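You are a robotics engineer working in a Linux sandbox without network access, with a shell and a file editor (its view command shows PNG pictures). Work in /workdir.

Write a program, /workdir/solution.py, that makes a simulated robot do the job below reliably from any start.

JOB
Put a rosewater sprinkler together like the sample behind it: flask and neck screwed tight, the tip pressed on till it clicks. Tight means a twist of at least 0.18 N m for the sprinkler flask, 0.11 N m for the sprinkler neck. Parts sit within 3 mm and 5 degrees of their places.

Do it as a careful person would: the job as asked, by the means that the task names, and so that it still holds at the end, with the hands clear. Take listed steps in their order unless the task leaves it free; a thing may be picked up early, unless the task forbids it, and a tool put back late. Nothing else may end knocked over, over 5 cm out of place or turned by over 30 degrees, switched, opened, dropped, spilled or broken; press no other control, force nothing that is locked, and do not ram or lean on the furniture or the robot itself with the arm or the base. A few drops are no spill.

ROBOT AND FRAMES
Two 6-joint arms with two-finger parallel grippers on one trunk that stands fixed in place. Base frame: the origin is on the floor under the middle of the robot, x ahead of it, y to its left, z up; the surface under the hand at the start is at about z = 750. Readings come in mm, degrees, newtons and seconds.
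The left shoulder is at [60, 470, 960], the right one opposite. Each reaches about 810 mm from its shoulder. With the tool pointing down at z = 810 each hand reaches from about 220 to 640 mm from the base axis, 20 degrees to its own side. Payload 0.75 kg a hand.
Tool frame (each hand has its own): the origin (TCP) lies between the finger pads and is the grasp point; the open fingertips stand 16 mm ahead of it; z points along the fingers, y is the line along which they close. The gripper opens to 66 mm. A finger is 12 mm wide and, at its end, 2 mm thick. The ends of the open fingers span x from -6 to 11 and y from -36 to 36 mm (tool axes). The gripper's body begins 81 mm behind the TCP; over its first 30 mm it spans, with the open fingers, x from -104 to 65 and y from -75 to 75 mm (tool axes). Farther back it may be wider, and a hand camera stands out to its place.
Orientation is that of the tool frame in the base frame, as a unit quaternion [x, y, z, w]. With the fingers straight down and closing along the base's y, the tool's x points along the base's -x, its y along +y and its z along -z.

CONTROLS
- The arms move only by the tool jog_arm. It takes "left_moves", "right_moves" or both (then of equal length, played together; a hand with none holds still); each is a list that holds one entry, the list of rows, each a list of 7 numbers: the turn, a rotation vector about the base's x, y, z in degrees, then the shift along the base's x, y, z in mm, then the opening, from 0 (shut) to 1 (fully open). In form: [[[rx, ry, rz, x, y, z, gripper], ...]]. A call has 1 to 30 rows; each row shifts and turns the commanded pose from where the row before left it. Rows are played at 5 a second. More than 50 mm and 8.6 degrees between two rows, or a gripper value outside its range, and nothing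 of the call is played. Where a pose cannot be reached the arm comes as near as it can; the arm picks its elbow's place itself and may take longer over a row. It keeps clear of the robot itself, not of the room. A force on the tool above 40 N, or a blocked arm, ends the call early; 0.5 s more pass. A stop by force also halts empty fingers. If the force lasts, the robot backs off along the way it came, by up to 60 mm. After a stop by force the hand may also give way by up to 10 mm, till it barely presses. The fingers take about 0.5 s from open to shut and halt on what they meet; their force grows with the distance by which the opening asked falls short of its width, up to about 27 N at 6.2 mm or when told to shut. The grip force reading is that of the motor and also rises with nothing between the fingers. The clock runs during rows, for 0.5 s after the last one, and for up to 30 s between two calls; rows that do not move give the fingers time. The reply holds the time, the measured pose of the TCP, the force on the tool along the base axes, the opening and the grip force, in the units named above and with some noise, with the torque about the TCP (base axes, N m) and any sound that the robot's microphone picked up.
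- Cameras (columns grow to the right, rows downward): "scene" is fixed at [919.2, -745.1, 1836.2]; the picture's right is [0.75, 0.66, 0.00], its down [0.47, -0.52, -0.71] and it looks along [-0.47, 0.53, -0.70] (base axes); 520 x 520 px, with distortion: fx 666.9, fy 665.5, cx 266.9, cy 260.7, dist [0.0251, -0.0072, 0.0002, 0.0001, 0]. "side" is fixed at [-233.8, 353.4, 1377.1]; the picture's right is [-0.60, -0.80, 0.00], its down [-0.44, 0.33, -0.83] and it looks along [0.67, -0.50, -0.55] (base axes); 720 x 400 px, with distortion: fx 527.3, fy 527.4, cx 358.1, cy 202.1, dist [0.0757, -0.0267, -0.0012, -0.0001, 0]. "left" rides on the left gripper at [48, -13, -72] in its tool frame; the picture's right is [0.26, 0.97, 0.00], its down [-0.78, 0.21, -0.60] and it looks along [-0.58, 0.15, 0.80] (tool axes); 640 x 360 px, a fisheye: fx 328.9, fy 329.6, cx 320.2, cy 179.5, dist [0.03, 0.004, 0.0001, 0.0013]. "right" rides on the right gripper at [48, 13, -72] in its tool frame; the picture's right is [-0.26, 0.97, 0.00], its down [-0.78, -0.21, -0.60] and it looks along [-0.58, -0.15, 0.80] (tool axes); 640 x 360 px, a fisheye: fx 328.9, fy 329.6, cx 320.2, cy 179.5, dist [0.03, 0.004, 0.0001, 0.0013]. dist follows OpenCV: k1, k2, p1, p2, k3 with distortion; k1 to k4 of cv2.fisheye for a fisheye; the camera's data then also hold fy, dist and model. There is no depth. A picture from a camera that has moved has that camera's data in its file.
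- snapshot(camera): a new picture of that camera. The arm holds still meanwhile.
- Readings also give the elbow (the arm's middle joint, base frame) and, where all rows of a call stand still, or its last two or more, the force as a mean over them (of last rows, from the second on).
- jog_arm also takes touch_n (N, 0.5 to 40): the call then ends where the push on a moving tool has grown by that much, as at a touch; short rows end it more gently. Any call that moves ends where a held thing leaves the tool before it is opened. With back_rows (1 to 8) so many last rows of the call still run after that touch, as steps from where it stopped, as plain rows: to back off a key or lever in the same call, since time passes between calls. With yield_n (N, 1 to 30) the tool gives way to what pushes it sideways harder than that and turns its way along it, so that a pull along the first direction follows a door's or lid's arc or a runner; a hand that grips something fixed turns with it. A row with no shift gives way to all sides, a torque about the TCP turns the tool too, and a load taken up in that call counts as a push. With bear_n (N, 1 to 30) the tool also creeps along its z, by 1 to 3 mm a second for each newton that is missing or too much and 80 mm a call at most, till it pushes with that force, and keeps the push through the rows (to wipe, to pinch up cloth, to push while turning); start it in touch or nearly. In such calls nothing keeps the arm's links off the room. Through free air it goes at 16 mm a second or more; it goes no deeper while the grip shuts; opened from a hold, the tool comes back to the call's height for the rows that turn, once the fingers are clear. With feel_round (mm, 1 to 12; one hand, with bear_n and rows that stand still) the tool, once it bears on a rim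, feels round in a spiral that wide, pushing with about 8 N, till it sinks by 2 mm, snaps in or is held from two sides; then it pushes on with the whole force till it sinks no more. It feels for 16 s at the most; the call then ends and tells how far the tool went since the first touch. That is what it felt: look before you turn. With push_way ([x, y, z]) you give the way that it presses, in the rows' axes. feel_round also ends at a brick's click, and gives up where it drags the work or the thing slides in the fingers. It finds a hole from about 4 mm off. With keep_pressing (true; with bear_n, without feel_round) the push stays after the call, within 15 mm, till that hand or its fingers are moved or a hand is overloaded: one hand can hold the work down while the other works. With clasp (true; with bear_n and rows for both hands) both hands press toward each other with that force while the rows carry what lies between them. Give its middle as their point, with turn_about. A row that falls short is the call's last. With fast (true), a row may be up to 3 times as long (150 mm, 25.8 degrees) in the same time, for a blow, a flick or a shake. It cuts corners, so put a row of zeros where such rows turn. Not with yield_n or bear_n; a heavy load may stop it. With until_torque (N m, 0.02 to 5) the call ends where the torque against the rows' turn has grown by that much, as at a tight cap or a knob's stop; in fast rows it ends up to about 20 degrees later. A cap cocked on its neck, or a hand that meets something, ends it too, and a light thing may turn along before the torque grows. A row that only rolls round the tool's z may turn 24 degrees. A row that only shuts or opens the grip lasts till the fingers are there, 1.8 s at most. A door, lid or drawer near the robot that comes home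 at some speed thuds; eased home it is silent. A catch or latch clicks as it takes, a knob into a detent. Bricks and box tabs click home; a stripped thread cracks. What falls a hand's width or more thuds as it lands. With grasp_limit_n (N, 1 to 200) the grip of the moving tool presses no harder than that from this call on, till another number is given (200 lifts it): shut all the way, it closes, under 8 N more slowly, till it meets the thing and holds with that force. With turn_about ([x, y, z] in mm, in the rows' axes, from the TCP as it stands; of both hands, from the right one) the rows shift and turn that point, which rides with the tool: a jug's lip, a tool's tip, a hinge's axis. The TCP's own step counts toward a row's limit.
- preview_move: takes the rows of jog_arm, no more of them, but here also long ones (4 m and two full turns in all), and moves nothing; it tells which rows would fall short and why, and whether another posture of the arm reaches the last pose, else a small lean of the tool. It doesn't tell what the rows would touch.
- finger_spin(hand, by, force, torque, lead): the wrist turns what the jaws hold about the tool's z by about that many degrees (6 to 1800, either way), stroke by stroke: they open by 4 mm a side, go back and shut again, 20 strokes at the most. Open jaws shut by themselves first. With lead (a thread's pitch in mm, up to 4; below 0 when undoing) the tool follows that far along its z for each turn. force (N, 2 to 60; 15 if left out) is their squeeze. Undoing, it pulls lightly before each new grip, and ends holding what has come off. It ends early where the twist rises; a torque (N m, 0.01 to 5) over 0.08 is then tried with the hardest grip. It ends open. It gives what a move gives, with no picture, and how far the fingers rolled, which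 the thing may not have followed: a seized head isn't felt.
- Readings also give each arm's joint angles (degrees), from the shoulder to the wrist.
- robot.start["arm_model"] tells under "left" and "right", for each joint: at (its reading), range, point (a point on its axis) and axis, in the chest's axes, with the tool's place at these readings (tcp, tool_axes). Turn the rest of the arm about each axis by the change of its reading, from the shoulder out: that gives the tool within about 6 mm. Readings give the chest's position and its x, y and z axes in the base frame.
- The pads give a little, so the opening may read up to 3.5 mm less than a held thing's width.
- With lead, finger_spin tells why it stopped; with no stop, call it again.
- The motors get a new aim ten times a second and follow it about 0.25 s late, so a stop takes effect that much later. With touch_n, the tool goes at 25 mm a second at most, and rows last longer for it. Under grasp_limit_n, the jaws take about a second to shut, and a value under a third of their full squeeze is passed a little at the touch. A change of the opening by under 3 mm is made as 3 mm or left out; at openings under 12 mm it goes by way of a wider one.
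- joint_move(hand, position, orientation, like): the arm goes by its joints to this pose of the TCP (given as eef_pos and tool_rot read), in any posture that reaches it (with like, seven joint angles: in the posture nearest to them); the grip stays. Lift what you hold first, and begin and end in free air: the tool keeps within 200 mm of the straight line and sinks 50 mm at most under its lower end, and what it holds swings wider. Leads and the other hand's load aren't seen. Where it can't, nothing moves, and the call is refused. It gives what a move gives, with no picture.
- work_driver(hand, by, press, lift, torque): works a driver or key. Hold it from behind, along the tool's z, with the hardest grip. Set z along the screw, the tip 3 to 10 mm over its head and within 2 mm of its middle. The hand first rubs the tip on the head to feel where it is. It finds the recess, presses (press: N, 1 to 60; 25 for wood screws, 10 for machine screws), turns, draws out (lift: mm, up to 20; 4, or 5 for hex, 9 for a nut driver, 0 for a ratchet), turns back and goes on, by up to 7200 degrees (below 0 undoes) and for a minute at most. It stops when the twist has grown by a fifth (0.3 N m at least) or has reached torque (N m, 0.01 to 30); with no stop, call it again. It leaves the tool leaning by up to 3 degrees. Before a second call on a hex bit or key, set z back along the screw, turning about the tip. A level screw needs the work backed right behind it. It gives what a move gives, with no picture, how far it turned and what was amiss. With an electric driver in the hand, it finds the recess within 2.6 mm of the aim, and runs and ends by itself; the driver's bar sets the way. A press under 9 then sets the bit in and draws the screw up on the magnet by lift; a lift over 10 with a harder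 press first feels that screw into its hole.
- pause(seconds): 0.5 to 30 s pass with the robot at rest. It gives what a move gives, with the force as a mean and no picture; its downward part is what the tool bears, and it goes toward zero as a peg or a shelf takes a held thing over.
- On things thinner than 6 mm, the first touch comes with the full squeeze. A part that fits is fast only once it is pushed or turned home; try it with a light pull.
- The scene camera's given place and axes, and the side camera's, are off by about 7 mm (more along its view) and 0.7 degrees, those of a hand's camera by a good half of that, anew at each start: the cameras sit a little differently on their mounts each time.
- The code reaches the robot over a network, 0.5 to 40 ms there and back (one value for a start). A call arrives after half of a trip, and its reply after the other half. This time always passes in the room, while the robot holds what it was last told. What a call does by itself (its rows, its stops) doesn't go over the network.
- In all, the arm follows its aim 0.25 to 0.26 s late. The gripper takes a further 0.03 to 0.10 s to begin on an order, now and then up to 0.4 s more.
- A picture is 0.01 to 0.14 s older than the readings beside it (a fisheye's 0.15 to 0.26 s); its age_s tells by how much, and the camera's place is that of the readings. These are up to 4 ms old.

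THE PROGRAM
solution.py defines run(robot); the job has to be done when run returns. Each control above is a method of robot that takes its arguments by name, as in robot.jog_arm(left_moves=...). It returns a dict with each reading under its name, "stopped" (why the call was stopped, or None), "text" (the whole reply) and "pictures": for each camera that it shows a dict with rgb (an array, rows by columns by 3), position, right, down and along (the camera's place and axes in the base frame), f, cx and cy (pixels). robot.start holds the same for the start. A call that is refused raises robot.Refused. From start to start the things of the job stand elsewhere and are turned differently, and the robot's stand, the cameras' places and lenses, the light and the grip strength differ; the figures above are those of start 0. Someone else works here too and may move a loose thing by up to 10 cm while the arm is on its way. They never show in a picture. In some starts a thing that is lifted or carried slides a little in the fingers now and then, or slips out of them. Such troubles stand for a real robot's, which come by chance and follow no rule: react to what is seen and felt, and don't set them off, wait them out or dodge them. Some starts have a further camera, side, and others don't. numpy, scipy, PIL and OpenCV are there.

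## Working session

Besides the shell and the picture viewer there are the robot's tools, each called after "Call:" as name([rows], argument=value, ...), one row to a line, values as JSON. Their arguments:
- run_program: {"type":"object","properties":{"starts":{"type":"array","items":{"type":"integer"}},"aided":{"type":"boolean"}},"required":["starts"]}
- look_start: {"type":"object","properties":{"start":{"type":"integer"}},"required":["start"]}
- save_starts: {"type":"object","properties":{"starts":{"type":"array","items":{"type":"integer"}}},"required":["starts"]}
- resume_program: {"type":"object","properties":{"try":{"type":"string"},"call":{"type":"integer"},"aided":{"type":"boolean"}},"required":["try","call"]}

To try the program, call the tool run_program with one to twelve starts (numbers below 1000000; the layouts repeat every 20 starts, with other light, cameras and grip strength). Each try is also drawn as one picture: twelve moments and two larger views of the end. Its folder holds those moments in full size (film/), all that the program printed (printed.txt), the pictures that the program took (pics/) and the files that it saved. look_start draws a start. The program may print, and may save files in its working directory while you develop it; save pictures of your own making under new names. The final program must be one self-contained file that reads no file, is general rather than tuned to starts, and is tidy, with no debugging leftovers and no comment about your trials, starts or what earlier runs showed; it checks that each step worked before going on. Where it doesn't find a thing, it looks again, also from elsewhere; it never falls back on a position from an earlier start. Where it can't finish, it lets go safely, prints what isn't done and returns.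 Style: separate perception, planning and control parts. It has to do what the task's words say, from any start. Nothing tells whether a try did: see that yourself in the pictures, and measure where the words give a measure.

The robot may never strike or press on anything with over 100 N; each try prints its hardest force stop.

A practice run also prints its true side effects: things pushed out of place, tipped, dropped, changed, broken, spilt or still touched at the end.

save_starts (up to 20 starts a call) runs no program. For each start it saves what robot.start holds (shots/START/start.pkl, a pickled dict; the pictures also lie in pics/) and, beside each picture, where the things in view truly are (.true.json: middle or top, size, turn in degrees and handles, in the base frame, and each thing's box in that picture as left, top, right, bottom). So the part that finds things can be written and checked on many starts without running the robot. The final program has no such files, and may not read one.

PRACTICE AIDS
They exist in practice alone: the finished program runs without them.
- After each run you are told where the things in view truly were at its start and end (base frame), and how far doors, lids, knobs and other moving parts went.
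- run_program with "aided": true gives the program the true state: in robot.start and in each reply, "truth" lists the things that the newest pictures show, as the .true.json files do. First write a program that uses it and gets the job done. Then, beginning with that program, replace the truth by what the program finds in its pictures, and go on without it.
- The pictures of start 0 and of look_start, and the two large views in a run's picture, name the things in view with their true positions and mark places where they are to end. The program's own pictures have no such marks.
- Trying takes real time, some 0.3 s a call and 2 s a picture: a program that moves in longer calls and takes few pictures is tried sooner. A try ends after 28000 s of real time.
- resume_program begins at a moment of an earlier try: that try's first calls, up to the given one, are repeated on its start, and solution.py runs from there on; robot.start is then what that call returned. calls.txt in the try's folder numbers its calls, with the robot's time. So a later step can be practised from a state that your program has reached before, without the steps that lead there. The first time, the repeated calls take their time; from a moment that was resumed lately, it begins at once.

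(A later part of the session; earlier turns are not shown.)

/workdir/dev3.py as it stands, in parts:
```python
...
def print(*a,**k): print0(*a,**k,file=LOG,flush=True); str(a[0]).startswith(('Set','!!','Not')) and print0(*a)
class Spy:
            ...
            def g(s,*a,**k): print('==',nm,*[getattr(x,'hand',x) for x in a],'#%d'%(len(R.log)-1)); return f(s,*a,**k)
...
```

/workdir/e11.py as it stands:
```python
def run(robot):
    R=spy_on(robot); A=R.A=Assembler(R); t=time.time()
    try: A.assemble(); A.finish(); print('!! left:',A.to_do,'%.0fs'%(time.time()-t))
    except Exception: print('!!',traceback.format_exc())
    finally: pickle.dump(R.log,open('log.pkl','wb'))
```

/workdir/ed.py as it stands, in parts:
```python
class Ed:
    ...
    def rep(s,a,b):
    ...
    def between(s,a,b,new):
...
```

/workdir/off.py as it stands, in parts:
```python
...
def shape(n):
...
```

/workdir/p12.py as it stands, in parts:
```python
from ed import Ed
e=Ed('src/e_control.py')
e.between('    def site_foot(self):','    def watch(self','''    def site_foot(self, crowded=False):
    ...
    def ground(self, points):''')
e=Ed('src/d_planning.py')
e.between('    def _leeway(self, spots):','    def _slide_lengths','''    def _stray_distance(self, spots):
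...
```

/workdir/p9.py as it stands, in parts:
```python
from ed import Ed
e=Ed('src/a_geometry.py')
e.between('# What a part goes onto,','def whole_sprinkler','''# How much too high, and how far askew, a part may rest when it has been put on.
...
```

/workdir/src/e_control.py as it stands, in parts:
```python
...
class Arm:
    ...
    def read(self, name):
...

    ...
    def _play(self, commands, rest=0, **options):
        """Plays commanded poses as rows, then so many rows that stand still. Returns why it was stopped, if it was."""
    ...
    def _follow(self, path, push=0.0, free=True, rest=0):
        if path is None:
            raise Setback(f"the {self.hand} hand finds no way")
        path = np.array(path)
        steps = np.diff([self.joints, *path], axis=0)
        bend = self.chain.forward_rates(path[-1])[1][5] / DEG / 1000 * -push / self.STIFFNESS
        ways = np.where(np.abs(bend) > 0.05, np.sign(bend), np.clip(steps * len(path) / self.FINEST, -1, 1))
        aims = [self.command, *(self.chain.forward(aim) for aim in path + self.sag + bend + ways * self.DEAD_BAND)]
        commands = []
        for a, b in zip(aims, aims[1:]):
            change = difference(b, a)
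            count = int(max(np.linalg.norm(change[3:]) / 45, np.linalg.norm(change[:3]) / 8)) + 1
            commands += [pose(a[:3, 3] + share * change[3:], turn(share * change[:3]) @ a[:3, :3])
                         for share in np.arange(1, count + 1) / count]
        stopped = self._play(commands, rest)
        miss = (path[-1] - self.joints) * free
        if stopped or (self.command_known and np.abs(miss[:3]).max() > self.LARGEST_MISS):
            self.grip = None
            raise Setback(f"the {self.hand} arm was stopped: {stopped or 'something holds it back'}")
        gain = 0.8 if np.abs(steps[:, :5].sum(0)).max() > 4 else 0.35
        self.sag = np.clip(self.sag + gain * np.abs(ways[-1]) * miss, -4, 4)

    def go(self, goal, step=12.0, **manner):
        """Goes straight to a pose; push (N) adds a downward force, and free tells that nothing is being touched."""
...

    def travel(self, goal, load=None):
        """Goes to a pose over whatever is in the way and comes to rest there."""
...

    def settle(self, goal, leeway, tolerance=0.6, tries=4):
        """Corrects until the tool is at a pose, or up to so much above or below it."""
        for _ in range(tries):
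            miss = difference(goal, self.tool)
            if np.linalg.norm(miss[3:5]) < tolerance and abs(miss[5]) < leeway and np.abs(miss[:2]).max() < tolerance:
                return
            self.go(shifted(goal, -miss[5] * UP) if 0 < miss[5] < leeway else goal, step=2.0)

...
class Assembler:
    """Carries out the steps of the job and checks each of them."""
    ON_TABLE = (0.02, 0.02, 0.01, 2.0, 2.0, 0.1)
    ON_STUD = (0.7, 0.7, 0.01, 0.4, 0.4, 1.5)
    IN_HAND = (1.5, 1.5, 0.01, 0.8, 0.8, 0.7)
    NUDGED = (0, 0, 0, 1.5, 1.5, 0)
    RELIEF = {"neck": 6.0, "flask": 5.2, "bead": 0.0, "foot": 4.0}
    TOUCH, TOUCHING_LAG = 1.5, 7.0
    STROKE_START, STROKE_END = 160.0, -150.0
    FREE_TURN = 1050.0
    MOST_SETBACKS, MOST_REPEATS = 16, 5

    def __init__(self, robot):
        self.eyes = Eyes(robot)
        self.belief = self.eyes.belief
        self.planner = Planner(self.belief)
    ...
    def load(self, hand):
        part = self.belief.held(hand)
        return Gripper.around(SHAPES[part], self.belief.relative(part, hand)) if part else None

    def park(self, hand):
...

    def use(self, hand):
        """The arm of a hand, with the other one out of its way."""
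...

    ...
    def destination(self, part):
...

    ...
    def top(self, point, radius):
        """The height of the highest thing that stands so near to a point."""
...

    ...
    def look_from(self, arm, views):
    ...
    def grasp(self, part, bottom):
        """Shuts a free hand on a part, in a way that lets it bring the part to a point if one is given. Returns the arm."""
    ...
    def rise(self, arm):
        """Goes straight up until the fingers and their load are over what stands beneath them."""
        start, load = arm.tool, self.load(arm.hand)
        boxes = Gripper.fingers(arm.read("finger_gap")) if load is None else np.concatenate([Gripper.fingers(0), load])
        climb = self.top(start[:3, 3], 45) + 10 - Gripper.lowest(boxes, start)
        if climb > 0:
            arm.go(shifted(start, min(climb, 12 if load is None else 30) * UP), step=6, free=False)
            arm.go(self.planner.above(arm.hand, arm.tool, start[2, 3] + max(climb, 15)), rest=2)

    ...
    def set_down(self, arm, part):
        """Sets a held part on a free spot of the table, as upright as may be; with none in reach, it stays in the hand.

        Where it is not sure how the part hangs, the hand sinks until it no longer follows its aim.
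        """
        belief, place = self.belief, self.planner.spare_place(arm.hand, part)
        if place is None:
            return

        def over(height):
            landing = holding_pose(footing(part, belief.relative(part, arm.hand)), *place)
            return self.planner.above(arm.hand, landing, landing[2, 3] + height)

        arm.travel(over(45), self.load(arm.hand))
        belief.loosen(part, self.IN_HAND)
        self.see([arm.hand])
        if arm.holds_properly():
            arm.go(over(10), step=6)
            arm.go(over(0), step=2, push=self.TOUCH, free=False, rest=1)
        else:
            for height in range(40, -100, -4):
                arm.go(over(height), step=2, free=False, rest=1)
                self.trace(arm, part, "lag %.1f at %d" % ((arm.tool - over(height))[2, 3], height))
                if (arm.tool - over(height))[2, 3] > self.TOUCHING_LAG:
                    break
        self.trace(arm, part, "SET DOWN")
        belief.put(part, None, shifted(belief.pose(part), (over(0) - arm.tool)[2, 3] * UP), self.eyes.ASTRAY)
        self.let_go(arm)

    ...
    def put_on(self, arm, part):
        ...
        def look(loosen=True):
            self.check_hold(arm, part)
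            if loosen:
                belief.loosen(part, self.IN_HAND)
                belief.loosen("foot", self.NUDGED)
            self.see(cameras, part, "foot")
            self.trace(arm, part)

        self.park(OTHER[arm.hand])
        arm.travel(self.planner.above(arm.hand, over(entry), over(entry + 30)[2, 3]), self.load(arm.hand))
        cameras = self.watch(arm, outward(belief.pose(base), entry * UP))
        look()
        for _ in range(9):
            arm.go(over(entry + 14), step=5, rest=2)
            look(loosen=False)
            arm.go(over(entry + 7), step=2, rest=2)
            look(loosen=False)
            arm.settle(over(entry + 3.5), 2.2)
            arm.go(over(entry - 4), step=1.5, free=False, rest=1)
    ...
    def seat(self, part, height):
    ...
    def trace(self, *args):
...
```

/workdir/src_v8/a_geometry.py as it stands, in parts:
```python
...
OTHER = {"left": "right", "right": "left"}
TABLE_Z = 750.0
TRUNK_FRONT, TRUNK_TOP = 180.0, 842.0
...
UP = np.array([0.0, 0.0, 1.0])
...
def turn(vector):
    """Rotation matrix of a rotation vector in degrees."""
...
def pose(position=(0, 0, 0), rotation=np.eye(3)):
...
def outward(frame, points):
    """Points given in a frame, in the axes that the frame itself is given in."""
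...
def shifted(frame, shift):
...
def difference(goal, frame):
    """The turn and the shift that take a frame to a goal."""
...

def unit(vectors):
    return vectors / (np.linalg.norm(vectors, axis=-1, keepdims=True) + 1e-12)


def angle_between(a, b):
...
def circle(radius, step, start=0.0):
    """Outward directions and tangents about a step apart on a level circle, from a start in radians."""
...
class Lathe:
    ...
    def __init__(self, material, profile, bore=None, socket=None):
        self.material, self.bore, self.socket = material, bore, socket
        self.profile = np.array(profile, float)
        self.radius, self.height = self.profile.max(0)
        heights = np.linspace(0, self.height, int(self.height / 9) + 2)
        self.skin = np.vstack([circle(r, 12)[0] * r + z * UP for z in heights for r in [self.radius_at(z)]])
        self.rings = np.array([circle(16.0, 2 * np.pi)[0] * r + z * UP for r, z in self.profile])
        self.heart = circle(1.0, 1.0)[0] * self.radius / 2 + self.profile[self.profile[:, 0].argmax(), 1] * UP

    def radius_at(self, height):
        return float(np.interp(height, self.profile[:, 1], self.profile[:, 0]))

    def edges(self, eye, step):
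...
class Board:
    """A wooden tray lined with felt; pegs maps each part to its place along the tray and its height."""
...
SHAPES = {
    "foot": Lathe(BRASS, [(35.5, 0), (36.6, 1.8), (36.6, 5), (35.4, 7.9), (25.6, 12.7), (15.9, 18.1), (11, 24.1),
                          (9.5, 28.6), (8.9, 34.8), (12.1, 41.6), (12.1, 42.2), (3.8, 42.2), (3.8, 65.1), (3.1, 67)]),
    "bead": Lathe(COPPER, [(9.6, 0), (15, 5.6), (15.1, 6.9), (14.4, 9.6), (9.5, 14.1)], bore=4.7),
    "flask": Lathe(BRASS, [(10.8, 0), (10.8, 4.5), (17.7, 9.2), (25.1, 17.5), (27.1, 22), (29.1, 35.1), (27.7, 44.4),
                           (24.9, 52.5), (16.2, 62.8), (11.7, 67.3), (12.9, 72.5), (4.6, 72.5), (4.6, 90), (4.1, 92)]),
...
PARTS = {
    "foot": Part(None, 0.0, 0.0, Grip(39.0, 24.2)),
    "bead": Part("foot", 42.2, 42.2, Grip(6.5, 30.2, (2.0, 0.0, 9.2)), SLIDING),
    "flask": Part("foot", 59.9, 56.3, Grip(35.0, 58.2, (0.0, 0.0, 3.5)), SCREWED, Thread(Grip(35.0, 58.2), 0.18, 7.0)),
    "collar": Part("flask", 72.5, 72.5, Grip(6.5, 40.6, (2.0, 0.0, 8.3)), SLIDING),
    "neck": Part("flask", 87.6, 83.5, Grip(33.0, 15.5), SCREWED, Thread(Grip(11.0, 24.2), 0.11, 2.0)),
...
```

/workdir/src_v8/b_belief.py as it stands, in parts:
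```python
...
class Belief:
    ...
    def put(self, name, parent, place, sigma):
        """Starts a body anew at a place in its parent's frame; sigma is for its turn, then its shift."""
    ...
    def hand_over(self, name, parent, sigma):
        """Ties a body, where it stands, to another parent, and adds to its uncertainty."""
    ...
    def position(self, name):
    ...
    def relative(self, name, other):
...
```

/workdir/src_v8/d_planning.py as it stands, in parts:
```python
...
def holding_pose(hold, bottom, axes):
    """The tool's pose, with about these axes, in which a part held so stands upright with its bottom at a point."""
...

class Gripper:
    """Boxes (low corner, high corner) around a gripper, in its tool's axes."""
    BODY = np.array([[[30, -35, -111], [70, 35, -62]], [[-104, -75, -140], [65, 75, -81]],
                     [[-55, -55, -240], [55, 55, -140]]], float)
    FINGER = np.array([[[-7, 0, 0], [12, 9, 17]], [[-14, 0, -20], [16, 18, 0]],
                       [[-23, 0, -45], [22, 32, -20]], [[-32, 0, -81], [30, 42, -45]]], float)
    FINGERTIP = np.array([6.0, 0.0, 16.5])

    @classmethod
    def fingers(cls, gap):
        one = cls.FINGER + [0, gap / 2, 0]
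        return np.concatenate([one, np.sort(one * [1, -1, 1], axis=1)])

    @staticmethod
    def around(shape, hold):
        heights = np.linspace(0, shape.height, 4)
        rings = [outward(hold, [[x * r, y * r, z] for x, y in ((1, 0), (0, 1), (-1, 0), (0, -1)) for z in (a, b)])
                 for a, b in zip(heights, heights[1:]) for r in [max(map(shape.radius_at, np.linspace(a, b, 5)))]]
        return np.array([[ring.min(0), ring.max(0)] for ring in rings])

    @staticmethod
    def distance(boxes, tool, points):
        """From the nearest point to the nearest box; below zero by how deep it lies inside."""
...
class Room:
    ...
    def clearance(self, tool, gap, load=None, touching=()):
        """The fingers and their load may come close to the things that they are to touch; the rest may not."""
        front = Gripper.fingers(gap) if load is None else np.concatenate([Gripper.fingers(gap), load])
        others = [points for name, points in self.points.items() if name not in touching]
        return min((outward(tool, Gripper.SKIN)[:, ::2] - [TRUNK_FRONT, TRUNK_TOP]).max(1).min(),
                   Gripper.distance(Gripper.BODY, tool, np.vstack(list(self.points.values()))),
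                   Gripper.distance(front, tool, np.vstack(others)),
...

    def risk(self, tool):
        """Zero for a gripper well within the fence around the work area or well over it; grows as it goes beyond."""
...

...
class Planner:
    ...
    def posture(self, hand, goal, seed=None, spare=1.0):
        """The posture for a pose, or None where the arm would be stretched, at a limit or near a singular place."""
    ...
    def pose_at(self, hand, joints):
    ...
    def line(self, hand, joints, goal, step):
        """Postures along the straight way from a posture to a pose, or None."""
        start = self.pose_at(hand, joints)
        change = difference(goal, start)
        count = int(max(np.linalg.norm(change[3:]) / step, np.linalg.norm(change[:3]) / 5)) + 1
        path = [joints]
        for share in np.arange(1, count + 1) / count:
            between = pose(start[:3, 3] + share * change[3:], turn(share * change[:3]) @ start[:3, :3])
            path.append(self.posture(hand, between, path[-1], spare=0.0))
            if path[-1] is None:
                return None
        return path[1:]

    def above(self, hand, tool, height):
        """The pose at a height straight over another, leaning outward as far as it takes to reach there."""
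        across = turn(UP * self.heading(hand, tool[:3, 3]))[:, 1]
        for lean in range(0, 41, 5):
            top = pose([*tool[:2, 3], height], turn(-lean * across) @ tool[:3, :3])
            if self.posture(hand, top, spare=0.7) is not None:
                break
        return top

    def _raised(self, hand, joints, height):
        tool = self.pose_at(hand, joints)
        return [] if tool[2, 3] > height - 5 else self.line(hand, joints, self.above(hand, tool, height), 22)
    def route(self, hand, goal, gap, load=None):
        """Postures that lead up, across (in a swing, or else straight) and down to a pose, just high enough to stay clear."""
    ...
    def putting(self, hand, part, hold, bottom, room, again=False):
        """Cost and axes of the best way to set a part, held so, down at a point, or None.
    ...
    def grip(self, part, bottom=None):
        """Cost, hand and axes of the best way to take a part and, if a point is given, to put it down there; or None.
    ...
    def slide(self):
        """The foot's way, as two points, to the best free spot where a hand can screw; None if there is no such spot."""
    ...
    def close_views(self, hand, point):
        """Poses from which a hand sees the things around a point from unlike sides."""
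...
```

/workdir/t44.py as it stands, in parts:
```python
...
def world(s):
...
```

```bash
cd /workdir && export OMP_NUM_THREADS=1 && python - <<'EOF'
from ed import Ed
e=Ed('src/a_geometry.py')
e.rep('''def unit(vectors):''','''def between(start, goal, step, turn_step):
    """Poses along the straight way from one pose to another, which is the last of them, at most these steps apart."""
    change = difference(goal, start)
    count = int(max(np.linalg.norm(change[3:]) / step, np.linalg.norm(change[:3]) / turn_step)) + 1
    return [pose(start[:3, 3] + share * change[3:], turn(share * change[:3]) @ start[:3, :3])
            for share in np.arange(1, count + 1) / count]


def unit(vectors):''')
e=Ed('src/d_planning.py')
e.between('        start = self.pose_at(hand, joints)\n        change = difference(goal, start)','    def above(self','''        path = [joints]
        for tool in between(self.pose_at(hand, joints), goal, step, 5):
            path.append(self.posture(hand, tool, path[-1], spare=0.0))
            if path[-1] is None:
                return None
        return path[1:]

    def level_way(self, hand, goal, gap, load):
        """Postures, close together, that lead toward a pose without rising, as far as there is room."""
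        start, room, path = self.belief.pose(hand), self.room(OTHER[hand]), [self.belief.joints[hand]]
        riskiest = max(room.SAFE, room.risk(start), room.risk(goal)) + 0.1
        for tool in between(start, pose([*goal[:2, 3], start[2, 3]], goal[:3, :3]), 6, 5):
            joints = self.posture(hand, tool, path[-1])
            if joints is None or room.risk(tool) > riskiest or room.clearance(tool, gap, load) < 10:
                break
            path.append(joints)
        return path[1:]

''')
e=Ed('src/e_control.py')
e.between('        commands = []\n        for a, b in zip(aims, aims[1:]):','        miss = (path[-1]','''        stopped = self._play([command for a, b in zip(aims, aims[1:]) for command in between(a, b, 45, 8)], rest)
''')
e.rep('''    def settle(self, goal''','''    def carry_low(self, goal, load):
        """Brings a load toward a pose slowly and at its present height, so that it would not fall or roll far if it slipped."""
        path = self.planner.level_way(self.hand, goal, self.read("finger_gap"), load)
        if len(path) > 3:
            self._follow(path, rest=1)

    def settle(self, goal''')
e.rep('''        self.park(OTHER[arm.hand])
        arm.travel(self.planner.above(arm.hand, over(entry)''','''        self.park(OTHER[arm.hand])
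        arm.carry_low(over(entry), self.load(arm.hand))
        arm.travel(self.planner.above(arm.hand, over(entry)''')
e.rep("TOUCH, TOUCHING_LAG = 1.5, 7.0","TOUCH, TOUCHING_LAG = 1.5, 5.0")
e.rep('''                arm.go(over(height), step=2, free=False, rest=1)
                self.trace(arm, part, "lag %.1f at %d" % ((arm.tool - over(height))[2, 3], height))
                if (arm.tool - over(height))[2, 3] > self.TOUCHING_LAG:
''','''                before = arm.tool[2, 3]
                arm.go(over(height), step=2, free=False, rest=1)
                self.trace(arm, part, "lag %.1f at %d" % ((arm.tool - over(height))[2, 3], height))
                if arm.tool[2, 3] > max(before - 1, over(height)[2, 3] + self.TOUCHING_LAG):
''')
e.rep("the hand sinks until it no longer follows its aim.","the hand sinks until it stands still well above its aim.")
EOF
grep -n "between" src/*.py | grep -v "angle_between\|spots_between\|#\|\"\"\""; cat off2.py | head; cat > t53.py <<'EOF'
# offline: how far the level carry gets, and what route follows
from t44 import *
import time
for s in range(20):
    A,B,P,T=world(s); w=P.slide(); out=[]
    if w and np.linalg.norm(w[-1]-B.position('foot'))>10: B.put('foot',None,pose(w[-1]),A.ON_TABLE)
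    for part in list(PARTS)[1:]:
        _,hand,axes=P.grip(part,A.destination(part)); tool=P.grasp(PARTS[part].carry,part,axes); home=B.joints[hand]
        B.joints[hand]=P.posture(hand,tool); B.hand_over(part,hand,A.IN_HAND); B.joints[hand]=P.posture(hand,shifted(tool,34*UP),spare=0)
        hold=B.relative(part,hand); base=PARTS[part].base; ax=P.putting(hand,part,hold,A.destination(part),P.room())[1]
        over=lambda h: holding_pose(hold,outward(B.pose(base),h*UP),ax); entry=SHAPES[base].height; gap=PARTS[part].carry.width-2; load=A.load(hand)
        dist=lambda: np.linalg.norm((B.position(part)-B.position('foot'))[:2]); d0=dist()
        goal=P.above(hand,over(entry),over(entry+30)[2,3]); r0=P.route(hand,goal,gap,load)
        path=P.level_way(hand,over(entry),gap,load)
        if len(path)>3: B.joints[hand]=path[-1]
        r=P.route(hand,goal,gap,load)
        out.append('%s %d>%d %s'%(part[:3],d0,dist(),'%d/%d'%(len(r),len(r0)) if r and r0 else 'NOROUTE %s %s'%(bool(r),bool(r0))))
        B.joints[hand]=home; A.seat(part,PARTS[part].home)
    print(s,' | '.join(out))
EOF
python t53.py
```

```text
src/a_geometry.py:65:def between(start, goal, step, turn_step):
src/d_planning.py:174:        for tool in between(self.pose_at(hand, joints), goal, step, 5):
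src/d_planning.py:184:        for tool in between(start, pose([*goal[:2, 3], start[2, 3]], goal[:3, :3]), 6, 5):
src/e_control.py:71:        stopped = self._play([command for a, b in zip(aims, aims[1:]) for command in between(a, b, 45, 8)], rest)
src/e_control.py:218:            between = (2 * belief.position(board) + belief.position("foot")) / 3
src/e_control.py:219:            pictures += self.look_from(self.use(hand), self.planner.close_views(hand, between))
# offline: load a saved state into current src
import sys,pickle,base64,zlib,numpy as np
src=''.join(open('/workdir/src/'+f).read() for f in 'a_geometry.py b_belief.py c_eyes.py d_planning.py e_control.py'.split())
exec(src)
np.set_printoptions(precision=2,suppress=True,linewidth=200)
def load(name):
    G={}; exec(open('/workdir/st/%s.py'%name).read(),G); S=pickle.loads(zlib.decompress(base64.b64decode(G['STATE'])))
    class R:
        start=S['start']
        class Refused(Exception): pass
0 bea 221>191 34/36 | fla 224>59 12/30 | col 134>105 23/26 | nec 281>239 35/38 | tip 161>101 34/41
1 bea 223>41 12/37 | fla 230>64 13/30 | col 140>105 20/23 | nec 279>78 23/36 | tip 170>100 34/42
2 bea 185>143 27/30 | fla 244>59 11/25 | col 156>98 16/19 | nec 243>195 30/31 | tip 128>128 26/26
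3 bea 176>46 11/22 | fla 210>58 15/32 | col 120>80 17/21 | nec 233>83 20/34 | tip 121>98 24/26
4 bea 182>141 23/27 | fla 273>65 15/35 | col 186>87 20/29 | nec 241>123 28/41 | tip 126>103 36/40
5 bea 159>47 11/21 | fla 243>59 14/32 | col 158>88 17/21 | nec 217>111 26/34 | tip 102>102 34/34
6 bea 171>47 11/21 | fla 250>59 11/30 | col 170>123 23/27 | nec 224>78 19/30 | tip 126>96 18/19
7 bea 184>47 14/28 | fla 212>64 12/28 | col 125>101 21/23 | nec 243>201 32/33 | tip 126>126 22/22
8 bea 155>119 17/22 | fla 273>273 41/41 | col 186>84 22/34 | nec 214>113 18/23 | tip 97>97 48/48
9 bea 202>172 28/34 | fla 219>65 14/38 | col 129>88 17/21 | nec 261>219 26/33 | tip 143>107 27/33
10 bea 189>159 23/24 | fla 247>64 18/40 | col 168>87 20/27 | nec 248>154 28/35 | tip 129>105 25/26
11 bea 166>47 14/28 | fla 242>65 12/29 | col 159>111 19/23 | nec 217>164 22/33 | tip 122>122 27/27
12 bea 191>137 16/22 | fla 165>65 15/28 | col 118>65 18/26 | nec 246>246 32/32 | tip 140>116 18/19
13 bea 177>49 13/25 | fla 289>64 12/36 | col 211>141 24/30 | nec 227>77 22/35 | tip 134>134 24/24
14 bea 181>152 22/23 | fla 218>218 29/29 | col 128>87 19/23 | nec 241>141 27/35 | tip 122>122 26/26
15 bea 184>148 22/27 | fla 204>64 11/25 | col 124>101 15/16 | nec 243>202 25/33 | tip 124>101 19/20
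16 bea 181>146 24/31 | fla 207>65 11/22 | col 138>102 15/17 | nec 240>199 27/36 | tip 124>124 27/27
17 bea 150>46 12/35 | fla 279>232 39/44 | col 190>71 19/31 | nec 181>93 19/23 | tip 138>98 19/20
18 bea 185>149 23/25 | fla 216>60 14/30 | col 133>93 16/19 | nec 245>155 30/39 | tip 126>103 29/31
19 bea 184>47 15/31 | fla 218>65 11/23 | col 150>104 16/18 | nec 242>145 33/42 | tip 127>127 26/26
```

```bash
cd /workdir && export OMP_NUM_THREADS=1 && python - <<'EOF'
from ed import Ed
e=Ed('src/e_control.py')
e.rep('''            between = (2 * belief.position(board) + belief.position("foot")) / 3
            pictures += self.look_from(self.use(hand), self.planner.close_views(hand, between))''','''            middle = (2 * belief.position(board) + belief.position("foot")) / 3
            pictures += self.look_from(self.use(hand), self.planner.close_views(hand, middle))''')
e=Ed('src/d_planning.py')
e.between('    def level_way(self','    def above(self','''    def level_way(self, hand, goal, gap, load):
        """Postures, close together, that lead toward a pose without rising, as far as there is room to pass and to rise."""
        start, room, path = self.belief.pose(hand), self.room(OTHER[hand]), [self.belief.joints[hand]]
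        riskiest = max(room.SAFE, room.risk(start), room.risk(goal)) + 0.1
        for tool in between(start, pose([*goal[:2, 3], start[2, 3]], goal[:3, :3]), 6, 5):
            joints = self.posture(hand, tool, path[-1], spare=0.7)
            clear = room.clearance(tool, gap, load) > 9 and room.clearance(shifted(tool, 30 * UP), gap, load) > 20
            if joints is None or not clear or room.risk(tool) > riskiest:
                break
            path.append(joints)
        return path[1:]

''')
EOF
cat >> t53.py <<'EOF'
EOF
python - <<'EOF'
s=open('/workdir/t53.py').read()
s=s.replace("        if len(path)>3: B.joints[hand]=path[-1]\n","""        if part=='flask' and len(path)<12:
            room=P.room(OTHER[hand]); st=B.pose(hand); g=over(entry); ts=between(st,pose([*g[:2,3],st[2,3]],g[:3,:3]),6,5)
            print('   ',hand,'tilt %.0f turn %.0f'%(angle_between(st[:3,2],-UP),np.linalg.norm(difference(g,st)[:3])),'risk %.1f %.1f'%(room.risk(st),room.risk(g)),[(P.posture(hand,t,B.joints[hand],.7) is not None,round(room.risk(t),1),round(room.clearance(t,gap,load))) for t in ts[len(path)::5]])
        if len(path)>3: B.joints[hand]=path[-1]
""")
open('/workdir/t53.py','w').write(s)
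EOF
python t53.py
```

```text
0 bea 221>185 33/36 | fla 224>59 12/30 | col 134>99 22/26 | nec 281>196 33/38 | tip 161>113 35/41
1 bea 223>35 12/37 | fla 230>64 13/30 | col 140>105 20/23 | nec 279>78 23/36 | tip 170>112 36/42
2 bea 185>143 27/30 | fla 244>53 10/25 | col 156>98 16/19 | nec 243>146 28/31 | tip 128>128 26/26
3 bea 176>46 11/22 | fla 210>58 15/32 | col 120>86 17/21 | nec 233>83 20/34 | tip 121>121 26/26
4 bea 182>47 11/27 | fla 273>65 15/35 | col 186>87 20/29 | nec 241>123 28/41 | tip 126>126 40/40
5 bea 159>47 11/21 | fla 243>59 14/32 | col 158>88 17/21 | nec 217>111 26/34 | tip 102>102 34/34
6 bea 171>47 11/21 | fla 250>59 11/30 | col 170>123 23/27 | nec 224>78 19/30 | tip 126>102 19/19
7 bea 184>47 14/28 | fla 212>58 12/28 | col 125>101 21/23 | nec 243>153 28/33 | tip 126>126 22/22
    left tilt 28 turn 62 risk 0.0 0.0 [(True, 0.0, 2), (True, 0.0, 8), (True, 0.0, 4), (True, 0.0, 3), (True, 0.0, 3), (True, 0.0, 11), (True, 0.0, 11), (True, 0.0, 6), (True, 0.0, -15), (True, 0.0, -26)]
8 bea 155>47 8/22 | fla 273>273 41/41 | col 186>84 22/34 | nec 214>113 18/23 | tip 97>97 48/48
9 bea 202>172 28/34 | fla 219>59 13/38 | col 129>88 17/21 | nec 261>213 25/33 | tip 143>113 29/33
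10 bea 189>153 22/24 | fla 247>64 18/40 | col 168>92 20/27 | nec 248>154 28/35 | tip 129>129 26/26
11 bea 166>47 14/28 | fla 242>65 12/29 | col 159>111 19/23 | nec 217>164 22/33 | tip 122>122 27/27
12 bea 191>53 9/22 | fla 165>59 14/28 | col 118>71 19/26 | nec 246>162 21/32 | tip 140>116 18/19
13 bea 177>44 13/25 | fla 289>64 12/36 | col 211>141 24/30 | nec 227>77 22/35 | tip 134>105 22/24
    left tilt 20 turn 60 risk 0.0 0.0 [(True, 0.0, 7), (True, 0.0, 10), (True, 0.0, 2), (True, 0.0, 3), (True, 0.0, 1), (True, 0.0, 15), (True, 0.0, -9), (True, 0.0, -21)]
14 bea 181>146 21/23 | fla 218>218 29/29 | col 128>87 19/23 | nec 241>141 27/35 | tip 122>122 26/26
15 bea 184>148 22/27 | fla 204>64 11/25 | col 124>101 15/16 | nec 243>196 25/33 | tip 124>101 19/20
16 bea 181>146 24/31 | fla 207>65 11/22 | col 138>102 15/17 | nec 240>193 26/36 | tip 124>124 27/27
    left tilt 12 turn 62 risk 0.0 0.0 [(True, 0.0, 9), (True, 0.0, 8), (True, 0.0, 5), (True, 0.0, 12), (True, 0.0, 23), (True, 0.0, 13), (True, 0.0, -6), (True, 0.0, -18)]
17 bea 150>46 12/35 | fla 279>226 38/44 | col 190>77 20/31 | nec 181>87 18/23 | tip 138>104 18/20
18 bea 185>143 22/25 | fla 216>60 14/30 | col 133>93 16/19 | nec 245>149 30/39 | tip 126>126 31/31
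19 bea 184>47 15/31 | fla 218>65 11/23 | col 150>104 16/18 | nec 242>133 31/42 | tip 127>127 26/26
```

```bash
cd /workdir && export OMP_NUM_THREADS=1 && python - <<'EOF'
from ed import Ed
e=Ed('src/a_geometry.py')
e.rep('''        self.heart = circle(1.0, 1.0)[0] * self.radius / 2 + self.profile[self.profile[:, 0].argmax(), 1] * UP
''','''        self.heart = circle(1.0, 1.0)[0] * self.radius / 2 + self.profile[self.profile[:, 0].argmax(), 1] * UP
        thirds = np.linspace(0, self.height, 4)
        self.boxes = np.array([[[-r, -r, a], [r, r, b]] for a, b in zip(thirds, thirds[1:])
                               for r in [max(map(self.radius_at, np.linspace(a, b, 5)))]])
''')
e=Ed('src/d_planning.py')
e.between('    @staticmethod\n    def around(shape, hold):','    @staticmethod\n    def distance(','''    @classmethod
    def front(cls, tool, gap, load):
        """The fingers and their load, if any, each as boxes with the pose of their axes."""
        return [(cls.fingers(gap), tool), *([(load.shape.boxes, tool @ load.hold)] if load else [])]

''')
e.between('        front = Gripper.fingers(gap) if load is None','    def risk(self','''        front = Gripper.front(tool, gap, load)
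        others = np.vstack([points for name, points in self.points.items() if name not in touching])
        lowest = min(Gripper.lowest(*piece) for piece in [(Gripper.BODY, tool), *([] if touching else front)])
        return min((outward(tool, Gripper.SKIN)[:, ::2] - [TRUNK_FRONT, TRUNK_TOP]).max(1).min(),
                   Gripper.distance(Gripper.BODY, tool, np.vstack(list(self.points.values()))),
                   *(Gripper.distance(*piece, others) for piece in front),
                   lowest - TABLE_Z - Board.felt_z)

''')
e.rep('''class Gripper:
''','''# A part in the fingers: its shape, and its pose in the tool's axes.
Load = namedtuple("Load", "shape hold")


class Gripper:
''')
e=Ed('src/e_control.py')
e.rep('Gripper.around(SHAPES[part], self.belief.relative(part, hand))','Load(SHAPES[part], self.belief.relative(part, hand))')
e.rep('''        boxes = Gripper.fingers(arm.read("finger_gap")) if load is None else np.concatenate([Gripper.fingers(0), load])
        climb = self.top(start[:3, 3], 45) + 10 - Gripper.lowest(boxes, start)
''','''        lowest = min(Gripper.lowest(*piece) for piece in Gripper.front(start, arm.read("finger_gap"), load))
        climb = self.top(start[:3, 3], 45) + 10 - lowest
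''')
EOF
grep -n "around\b" src/*.py | grep -v '"""'; python t53.py
```

```text
src/b_belief.py:23:        around = cv2.morphologyEx(light, cv2.MORPH_CLOSE, cv2.getStructuringElement(cv2.MORPH_ELLIPSE, (7, 7)))
src/b_belief.py:24:        return (around - light) / (around + 20)
0 bea 221>35 13/36 | fla 224>59 12/30 | col 134>99 22/26 | nec 281>190 33/38 | tip 161>113 35/41
1 bea 223>35 12/37 | fla 230>59 12/30 | col 140>105 20/23 | nec 279>78 23/36 | tip 170>112 36/42
2 bea 185>47 14/30 | fla 244>59 11/25 | col 156>98 16/19 | nec 243>79 22/30 | tip 128>128 26/26
3 bea 176>46 11/22 | fla 210>52 14/32 | col 120>86 17/21 | nec 233>83 20/34 | tip 121>121 26/26
4 bea 182>47 11/27 | fla 273>59 15/35 | col 186>87 20/29 | nec 241>123 28/41 | tip 126>126 40/40
5 bea 159>47 11/21 | fla 243>65 14/31 | col 158>88 17/21 | nec 217>111 26/34 | tip 102>102 32/32
6 bea 171>47 11/21 | fla 250>59 11/30 | col 170>123 23/27 | nec 224>78 19/30 | tip 126>102 19/19
7 bea 184>47 14/28 | fla 212>53 11/28 | col 125>101 21/23 | nec 243>141 27/34 | tip 126>126 22/22
8 bea 155>47 8/22 | fla 273>65 16/40 | col 186>84 22/34 | nec 214>113 18/23 | tip 97>97 45/45
9 bea 202>41 8/34 | fla 219>65 14/38 | col 129>88 17/21 | nec 261>172 22/32 | tip 143>113 26/30
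10 bea 189>47 11/24 | fla 247>58 17/40 | col 168>92 20/27 | nec 248>154 28/35 | tip 129>129 27/27
11 bea 166>47 14/28 | fla 242>59 12/29 | col 159>111 19/23 | nec 217>164 22/32 | tip 122>122 27/27
12 bea 191>53 7/22 | fla 165>65 15/28 | col 118>71 19/26 | nec 246>162 20/31 | tip 140>116 18/19
13 bea 177>44 13/25 | fla 289>64 12/36 | col 211>141 24/30 | nec 227>77 22/34 | tip 134>105 22/24
14 bea 181>46 11/23 | fla 218>64 14/29 | col 128>87 19/23 | nec 241>141 27/35 | tip 122>122 26/26
15 bea 184>29 7/27 | fla 204>64 11/25 | col 124>101 15/16 | nec 243>160 22/31 | tip 124>101 19/21
16 bea 181>35 7/31 | fla 207>65 11/22 | col 138>102 15/17 | nec 240>170 23/35 | tip 124>124 25/25
17 bea 150>46 12/35 | fla 279>65 17/43 | col 190>77 20/31 | nec 181>87 18/24 | tip 138>104 18/19
18 bea 185>47 11/25 | fla 216>60 14/30 | col 133>93 16/19 | nec 245>149 30/39 | tip 126>126 31/31
19 bea 184>47 15/31 | fla 218>65 11/23 | col 150>104 16/18 | nec 242>127 31/42 | tip 127>127 26/26
```

```bash
cd /workdir && export OMP_NUM_THREADS=1 && python - <<'EOF'
from ed import Ed
e=Ed('src/d_planning.py')
e.rep('''            if joints is None or not clear or room.risk(tool) > riskiest:
''','''            if joints is None or not clear or room.risk(tool) > riskiest or np.linalg.norm((goal - tool)[:2, 3]) < 55:
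''')
EOF
python t53.py | head -3; sed -i "s/print('!! left:',A.to_do,'%.0fs'%(time.time()-t))/print('!! left:',A.to_do,'%.0fs'%(time.time()-t),miss_stats())/" e11.py; ./mkdev.sh e11.py
```

```text
0 bea 221>59 17/36 | fla 224>59 12/30 | col 134>99 22/26 | nec 281>190 33/38 | tip 161>113 35/41
1 bea 223>58 16/37 | fla 230>59 12/30 | col 140>105 20/23 | nec 279>78 23/36 | tip 170>112 36/42
2 bea 185>59 16/30 | fla 244>59 11/25 | col 156>98 16/19 | nec 243>79 22/30 | tip 128>128 26/26
```

Call:
run_program(starts=[70,71,5,8,14,17,15], aided=true)

```text
start 70: the program ran to its end; ended at 861 s after 538 calls; force stops 0; side effects: none; picture: runs/070_start70/film.png
truly, at the start (base frame, mm): sprinkler foot middle [452.0, 0.0, 783.0], turned 108.0 degrees; copper bead middle [398.0, -214.0, 777.0], turned 104.0 degrees; green petal collar middle [387.0, 123.0, 775.0], turned 106.0 degrees; sprinkler flask middle [362.0, 209.0, 808.0], turned 106.0 degrees; sprinkler neck middle [413.0, -272.0, 811.0], turned 104.0 degrees; pierced sprinkler tip middle [383.0, -156.0, 776.0], turned 104.0 degrees; small peg board middle [375.0, 166.0, 764.0], turned -74.0 degrees; sample sprinkler middle [539.0, 208.0, 879.0], turned 57.0 degrees; long peg board middle [398.0, -214.0, 764.0], turned -76.0 degrees; water jug middle [400.0, -450.0, 855.0], turned -70.0 degrees; sample sign middle [608.0, -13.0, 769.0], turned -78.0 degrees
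truly, at the end (base frame, mm): sprinkler foot middle [339.0, -46.0, 783.0], turned 87.0 degrees; copper bead middle [340.0, -45.0, 799.0], turned -146.0 degrees; green petal collar middle [339.0, -46.0, 883.0], turned 81.0 degrees; sprinkler flask middle [339.0, -46.0, 852.0], turned -10.0 degrees; sprinkler neck middle [339.0, -46.0, 938.0], turned 49.0 degrees; pierced sprinkler tip middle [339.0, -46.0, 993.0], turned 137.0 degrees; water jug middle [400.0, -450.0, 855.0], turned -70.0 degrees; long peg board middle [398.0, -214.0, 764.0], turned -76.0 degrees; small peg board middle [375.0, 166.0, 764.0], turned -75.0 degrees; sample sprinkler middle [539.0, 208.0, 879.0], turned 57.0 degrees
!! slid flask [ 3.8 -0.1 16.2] 1deg #110
!! left: [] 625s miss [0.5 1.5 1.3 0.8 1. ] unknown [0. 0. 0.] sag [0.4 1.5 1.1 0.7 0.8]

start 71: the program ran to its end; ended at 844 s after 503 calls; force stops 0; side effects: none; picture: runs/070_start71/film.png
truly, at the start (base frame, mm): sprinkler foot middle [465.0, 100.0, 783.0], turned 82.0 degrees; copper bead middle [422.0, -73.0, 777.0], turned 76.0 degrees; green petal collar middle [411.0, 231.0, 775.0], turned 99.0 degrees; sprinkler flask middle [397.0, 320.0, 808.0], turned 99.0 degrees; sprinkler neck middle [408.0, -131.0, 811.0], turned 76.0 degrees; pierced sprinkler tip middle [436.0, -14.0, 776.0], turned 76.0 degrees; long peg board middle [422.0, -73.0, 764.0], turned -104.0 degrees; small peg board middle [404.0, 276.0, 764.0], turned -81.0 degrees; water jug middle [450.0, -300.0, 855.0], turned -70.0 degrees; sample sign middle [526.0, 301.0, 769.0], turned -53.0 degrees; sample sprinkler middle [735.0, 232.0, 879.0], turned 127.0 degrees
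truly, at the end (base frame, mm): sprinkler foot middle [360.0, 85.0, 783.0], turned 125.0 degrees; copper bead middle [360.0, 84.0, 799.0], turned -157.0 degrees; green petal collar middle [360.0, 84.0, 883.0], turned 99.0 degrees; sprinkler flask middle [360.0, 85.0, 852.0], turned 85.0 degrees; sprinkler neck middle [360.0, 85.0, 938.0], turned 50.0 degrees; pierced sprinkler tip middle [360.0, 85.0, 993.0], turned 88.0 degrees; water jug middle [450.0, -300.0, 855.0], turned -70.0 degrees; small peg board middle [405.0, 275.0, 764.0], turned -81.0 degrees; sample sign middle [526.0, 301.0, 769.0], turned -53.0 degrees; long peg board middle [422.0, -73.0, 764.0], turned -104.0 degrees
!! left: [] 567s miss [0.3 1.4 1.3 0.9 0.9] unknown [0. 0. 0.] sag [0.4 1.6 1.8 0.6 0.7]

start 5: the program ran to its end; ended at 1130 s after 631 calls; force stops 0; side effects: none; picture: runs/070_start5/film.png
truly, at the start (base frame, mm): sprinkler foot middle [413.0, -7.0, 783.0], turned 55.0 degrees; copper bead middle [452.0, -173.0, 777.0], turned 100.0 degrees; green petal collar middle [454.0, 113.0, 775.0], turned 87.0 degrees; sprinkler flask middle [458.0, 203.0, 808.0], turned 87.0 degrees; sprinkler neck middle [462.0, -232.0, 811.0], turned 100.0 degrees; pierced sprinkler tip middle [442.0, -114.0, 776.0], turned 100.0 degrees; long peg board middle [452.0, -173.0, 764.0], turned -80.0 degrees; water jug middle [400.0, -450.0, 855.0], turned -70.0 degrees; small peg board middle [456.0, 158.0, 764.0], turned -93.0 degrees; sample sign middle [548.0, 106.0, 769.0], turned -83.0 degrees; sample sprinkler middle [652.0, 87.0, 879.0], turned 67.0 degrees
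truly, at the end (base frame, mm): sprinkler foot middle [337.0, -42.0, 783.0], turned 29.0 degrees; copper bead middle [338.0, -41.0, 799.0], turned -148.0 degrees; green petal collar middle [338.0, -42.0, 883.0], turned 63.0 degrees; sprinkler flask middle [337.0, -42.0, 852.0], turned -24.0 degrees; sprinkler neck middle [337.0, -42.0, 938.0], turned 49.0 degrees; pierced sprinkler tip middle [337.0, -42.0, 993.0], turned 113.0 degrees; water jug middle [400.0, -450.0, 855.0], turned -70.0 degrees; long peg board middle [451.0, -173.0, 764.0], turned -80.0 degrees; small peg board middle [456.0, 158.0, 764.0], turned -93.0 degrees
Setback: the foot is not where it was.
!! slid neck [ 0.4  0.2 15.4] 1deg #341
Setback: the right arm was stopped: stopped in row 7 (right hand): the held thing left the tool; the commanded pose is now the measured one.
!! examine tip ([447.0, -118.0, 775.0], 0, None) T [441.0, -113.0, 776.0] 0 4pics #555
!! left: [] 752s miss [0.5 1.6 1.1 0.9 0.8] unknown [0.4 1.1 0.3] sag [0.3 1.8 1.2 0.6 0.8]

start 8: the program ran to its end; ended at 1336 s after 532 calls; force stops 0; side effects: none; picture: runs/070_start8/film.png
truly, at the start (base frame, mm): sprinkler foot middle [569.0, 9.0, 783.0], turned 86.0 degrees; copper bead middle [518.0, -178.0, 777.0], turned 128.0 degrees; green petal collar middle [447.0, 102.0, 775.0], turned 95.0 degrees; sprinkler flask middle [440.0, 192.0, 808.0], turned 95.0 degrees; sprinkler neck middle [555.0, -225.0, 811.0], turned 128.0 degrees; pierced sprinkler tip middle [480.0, -131.0, 776.0], turned 128.0 degrees; small peg board middle [443.0, 147.0, 764.0], turned -85.0 degrees; long peg board middle [518.0, -178.0, 764.0], turned -52.0 degrees; water jug middle [500.0, -450.0, 855.0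], turned -70.0 degrees; sample sign middle [676.0, 41.0, 769.0], turned -82.0 degrees; sample sprinkler middle [736.0, 165.0, 879.0], turned 76.0 degrees
truly, at the end (base frame, mm): sprinkler foot middle [412.0, -67.0, 783.0], turned 71.0 degrees; copper bead middle [412.0, -67.0, 799.0], turned -159.0 degrees; green petal collar middle [447.0, 103.0, 775.0], turned 95.0 degrees; sprinkler flask middle [599.0, -57.0, 780.0], turned 56.0 degrees; sprinkler neck middle [555.0, -225.0, 811.0], turned 128.0 degrees; pierced sprinkler tip middle [480.0, -131.0, 776.0], turned 128.0 degrees; water jug middle [500.0, -450.0, 855.0], turned -70.0 degrees; small peg board middle [443.0, 147.0, 764.0], turned -85.0 degrees; long peg board middle [518.0, -178.0, 764.0], turned -52.0 degrees
Setback: the flask does not go onto the foot.
!! examine flask False T [599.0, -57.0, 780.0] 82 3pics #318
!! examine flask False T [599.0, -57.0, 780.0] 82 3pics #324
!! examine flask False T [599.0, -57.0, 780.0] 82 3pics #330
!! examine flask False T [599.0, -57.0, 780.0] 82 3pics #336
Setback: the flask is not found.
!! examine flask ([601.0, -57.0, 780.0], 82, None) T [599.0, -57.0, 780.0] 82 2pics #374
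Setback: no grip for the flask is in reach.
!! examine flask ([601.0, -57.0, 780.0], 82, None) T [599.0, -57.0, 780.0] 82 2pics #412
Setback: no grip for the flask is in reach.
!! examine flask ([601.0, -57.0, 780.0], 81, None) T [599.0, -57.0, 780.0] 82 2pics #450
Setback: no grip for the flask is in reach.
!! examine flask ([601.0, -57.0, 780.0], 81, None) T [599.0, -57.0, 780.0] 82 2pics #488
Setback: no grip for the flask is in reach.
!! examine flask ([601.0, -57.0, 780.0], 82, None) T [599.0, -57.0, 780.0] 82 2pics #526
Setback: no grip for the flask is in reach.
!! left: ['flask', 'collar', 'neck', 'tip'] 862s miss [0.6 1.7 1.1 0.6 1. ] unknown [0. 0. 0.] sag [0.8 2.  1.7 0.5 0.7]

start 14: the program ran to its end; ended at 1007 s after 627 calls; force stops 0; side effects: none; picture: runs/070_start14/film.png
truly, at the start (base frame, mm): sprinkler foot middle [513.0, -65.0, 783.0], turned 109.0 degrees; copper bead middle [427.0, -237.0, 777.0], turned 97.0 degrees; green petal collar middle [430.0, 56.0, 775.0], turned 72.0 degrees; sprinkler flask middle [458.0, 142.0, 808.0], turned 72.0 degrees; sprinkler neck middle [434.0, -297.0, 811.0], turned 97.0 degrees; pierced sprinkler tip middle [420.0, -178.0, 776.0], turned 97.0 degrees; small peg board middle [444.0, 99.0, 764.0], turned -108.0 degrees; long peg board middle [427.0, -237.0, 764.0], turned -83.0 degrees; sample sign middle [599.0, 83.0, 769.0], turned -93.0 degrees; water jug middle [450.0, -500.0, 855.0], turned -70.0 degrees; sample sprinkler middle [680.0, 20.0, 879.0], turned 61.0 degrees
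truly, at the end (base frame, mm): sprinkler foot middle [364.0, -63.0, 783.0], turned 74.0 degrees; copper bead middle [364.0, -63.0, 799.0], turned -180.0 degrees; green petal collar middle [364.0, -63.0, 883.0], turned 49.0 degrees; sprinkler flask middle [364.0, -63.0, 852.0], turned -67.0 degrees; sprinkler neck middle [364.0, -63.0, 938.0], turned 22.0 degrees; pierced sprinkler tip middle [364.0, -63.0, 993.0], turned 111.0 degrees; water jug middle [450.0, -500.0, 855.0], turned -70.0 degrees; long peg board middle [427.0, -237.0, 764.0], turned -83.0 degrees; small peg board middle [443.0, 100.0, 764.0], turned -107.0 degrees
Setback: the foot is not where it was.
!! slid bead [ 0.7  0.2 -1.1] 4deg #128
!! left: [] 667s miss [0.5 1.3 1.  0.6 0.6] unknown [0. 0. 0.] sag [0.5 1.5 1.1 0.6 0.6]

start 17: the program ran to its end; ended at 847 s after 520 calls; force stops 0; side effects: none; picture: runs/070_start17/film.png
truly, at the start (base frame, mm): sprinkler foot middle [497.0, 49.0, 783.0], turned 70.0 degrees; copper bead middle [458.0, -159.0, 777.0], turned 66.0 degrees; green petal collar middle [369.0, 140.0, 775.0], turned 92.0 degrees; sprinkler flask middle [365.0, 230.0, 808.0], turned 92.0 degrees; sprinkler neck middle [433.0, -214.0, 811.0], turned 66.0 degrees; pierced sprinkler tip middle [483.0, -104.0, 776.0], turned 66.0 degrees; small peg board middle [367.0, 185.0, 764.0], turned -88.0 degrees; sample sprinkler middle [591.0, 266.0, 879.0], turned 57.0 degrees; long peg board middle [458.0, -159.0, 764.0], turned -114.0 degrees; water jug middle [450.0, -400.0, 855.0], turned -70.0 degrees; sample sign middle [691.0, 58.0, 769.0], turned -75.0 degrees
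truly, at the end (base frame, mm): sprinkler foot middle [358.0, -55.0, 783.0], turned 41.0 degrees; copper bead middle [359.0, -55.0, 799.0], turned -152.0 degrees; green petal collar middle [358.0, -55.0, 883.0], turned 91.0 degrees; sprinkler flask middle [358.0, -55.0, 852.0], turned -3.0 degrees; sprinkler neck middle [358.0, -55.0, 938.0], turned 42.0 degrees; pierced sprinkler tip middle [358.0, -55.0, 993.0], turned 59.0 degrees; water jug middle [450.0, -400.0, 855.0], turned -70.0 degrees; small peg board middle [367.0, 185.0, 764.0], turned -87.0 degrees; long peg board middle [458.0, -159.0, 764.0], turned -114.0 degrees; sample sprinkler middle [591.0, 266.0, 879.0], turned 57.0 degrees
!! left: [] 565s miss [0.7 1.5 1.5 1.  1. ] unknown [0. 0. 0.] sag [0.5 1.5 2.8 1.  1.3]

start 15: the program ran to its end; ended at 910 s after 598 calls; force stops 0; side effects: none; picture: runs/070_start15/film.png
truly, at the start (base frame, mm): sprinkler foot middle [445.0, 125.0, 783.0], turned 104.0 degrees; copper bead middle [400.0, -35.0, 777.0], turned 109.0 degrees; green petal collar middle [371.0, 241.0, 775.0], turned 100.0 degrees; sprinkler flask middle [355.0, 330.0, 808.0], turned 100.0 degrees; sprinkler neck middle [420.0, -92.0, 811.0], turned 109.0 degrees; pierced sprinkler tip middle [381.0, 21.0, 776.0], turned 109.0 degrees; long peg board middle [400.0, -35.0, 764.0], turned -71.0 degrees; water jug middle [400.0, -300.0, 855.0], turned -70.0 degrees; small peg board middle [363.0, 286.0, 764.0], turned -80.0 degrees; sample sign middle [533.0, 271.0, 769.0], turned -72.0 degrees; sample sprinkler middle [630.0, 226.0, 879.0], turned 110.0 degrees
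truly, at the end (base frame, mm): sprinkler foot middle [318.0, 136.0, 783.0], turned 100.0 degrees; copper bead middle [318.0, 136.0, 799.0], turned 80.0 degrees; green petal collar middle [319.0, 137.0, 883.0], turned 64.0 degrees; sprinkler flask middle [318.0, 136.0, 852.0], turned 60.0 degrees; sprinkler neck middle [318.0, 136.0, 938.0], turned 81.0 degrees; pierced sprinkler tip middle [318.0, 136.0, 993.0], turned 111.0 degrees; water jug middle [400.0, -300.0, 855.0], turned -70.0 degrees; small peg board middle [363.0, 286.0, 764.0], turned -79.0 degrees; sample sign middle [533.0, 271.0, 769.0], turned -72.0 degrees; long peg board middle [398.0, -33.0, 764.0], turned -72.0 degrees
!! slid bead [ 0.1 -0.1 -0.2] 4deg #86
!! slid neck [ 8.2  0.2 14.6] 1deg #354
!! left: [] 685s miss [0.6 1.4 1.4 0.6 1.2] unknown [0. 0. 0.] sag [0.4 1.5 1.5 0.4 1.1]
```

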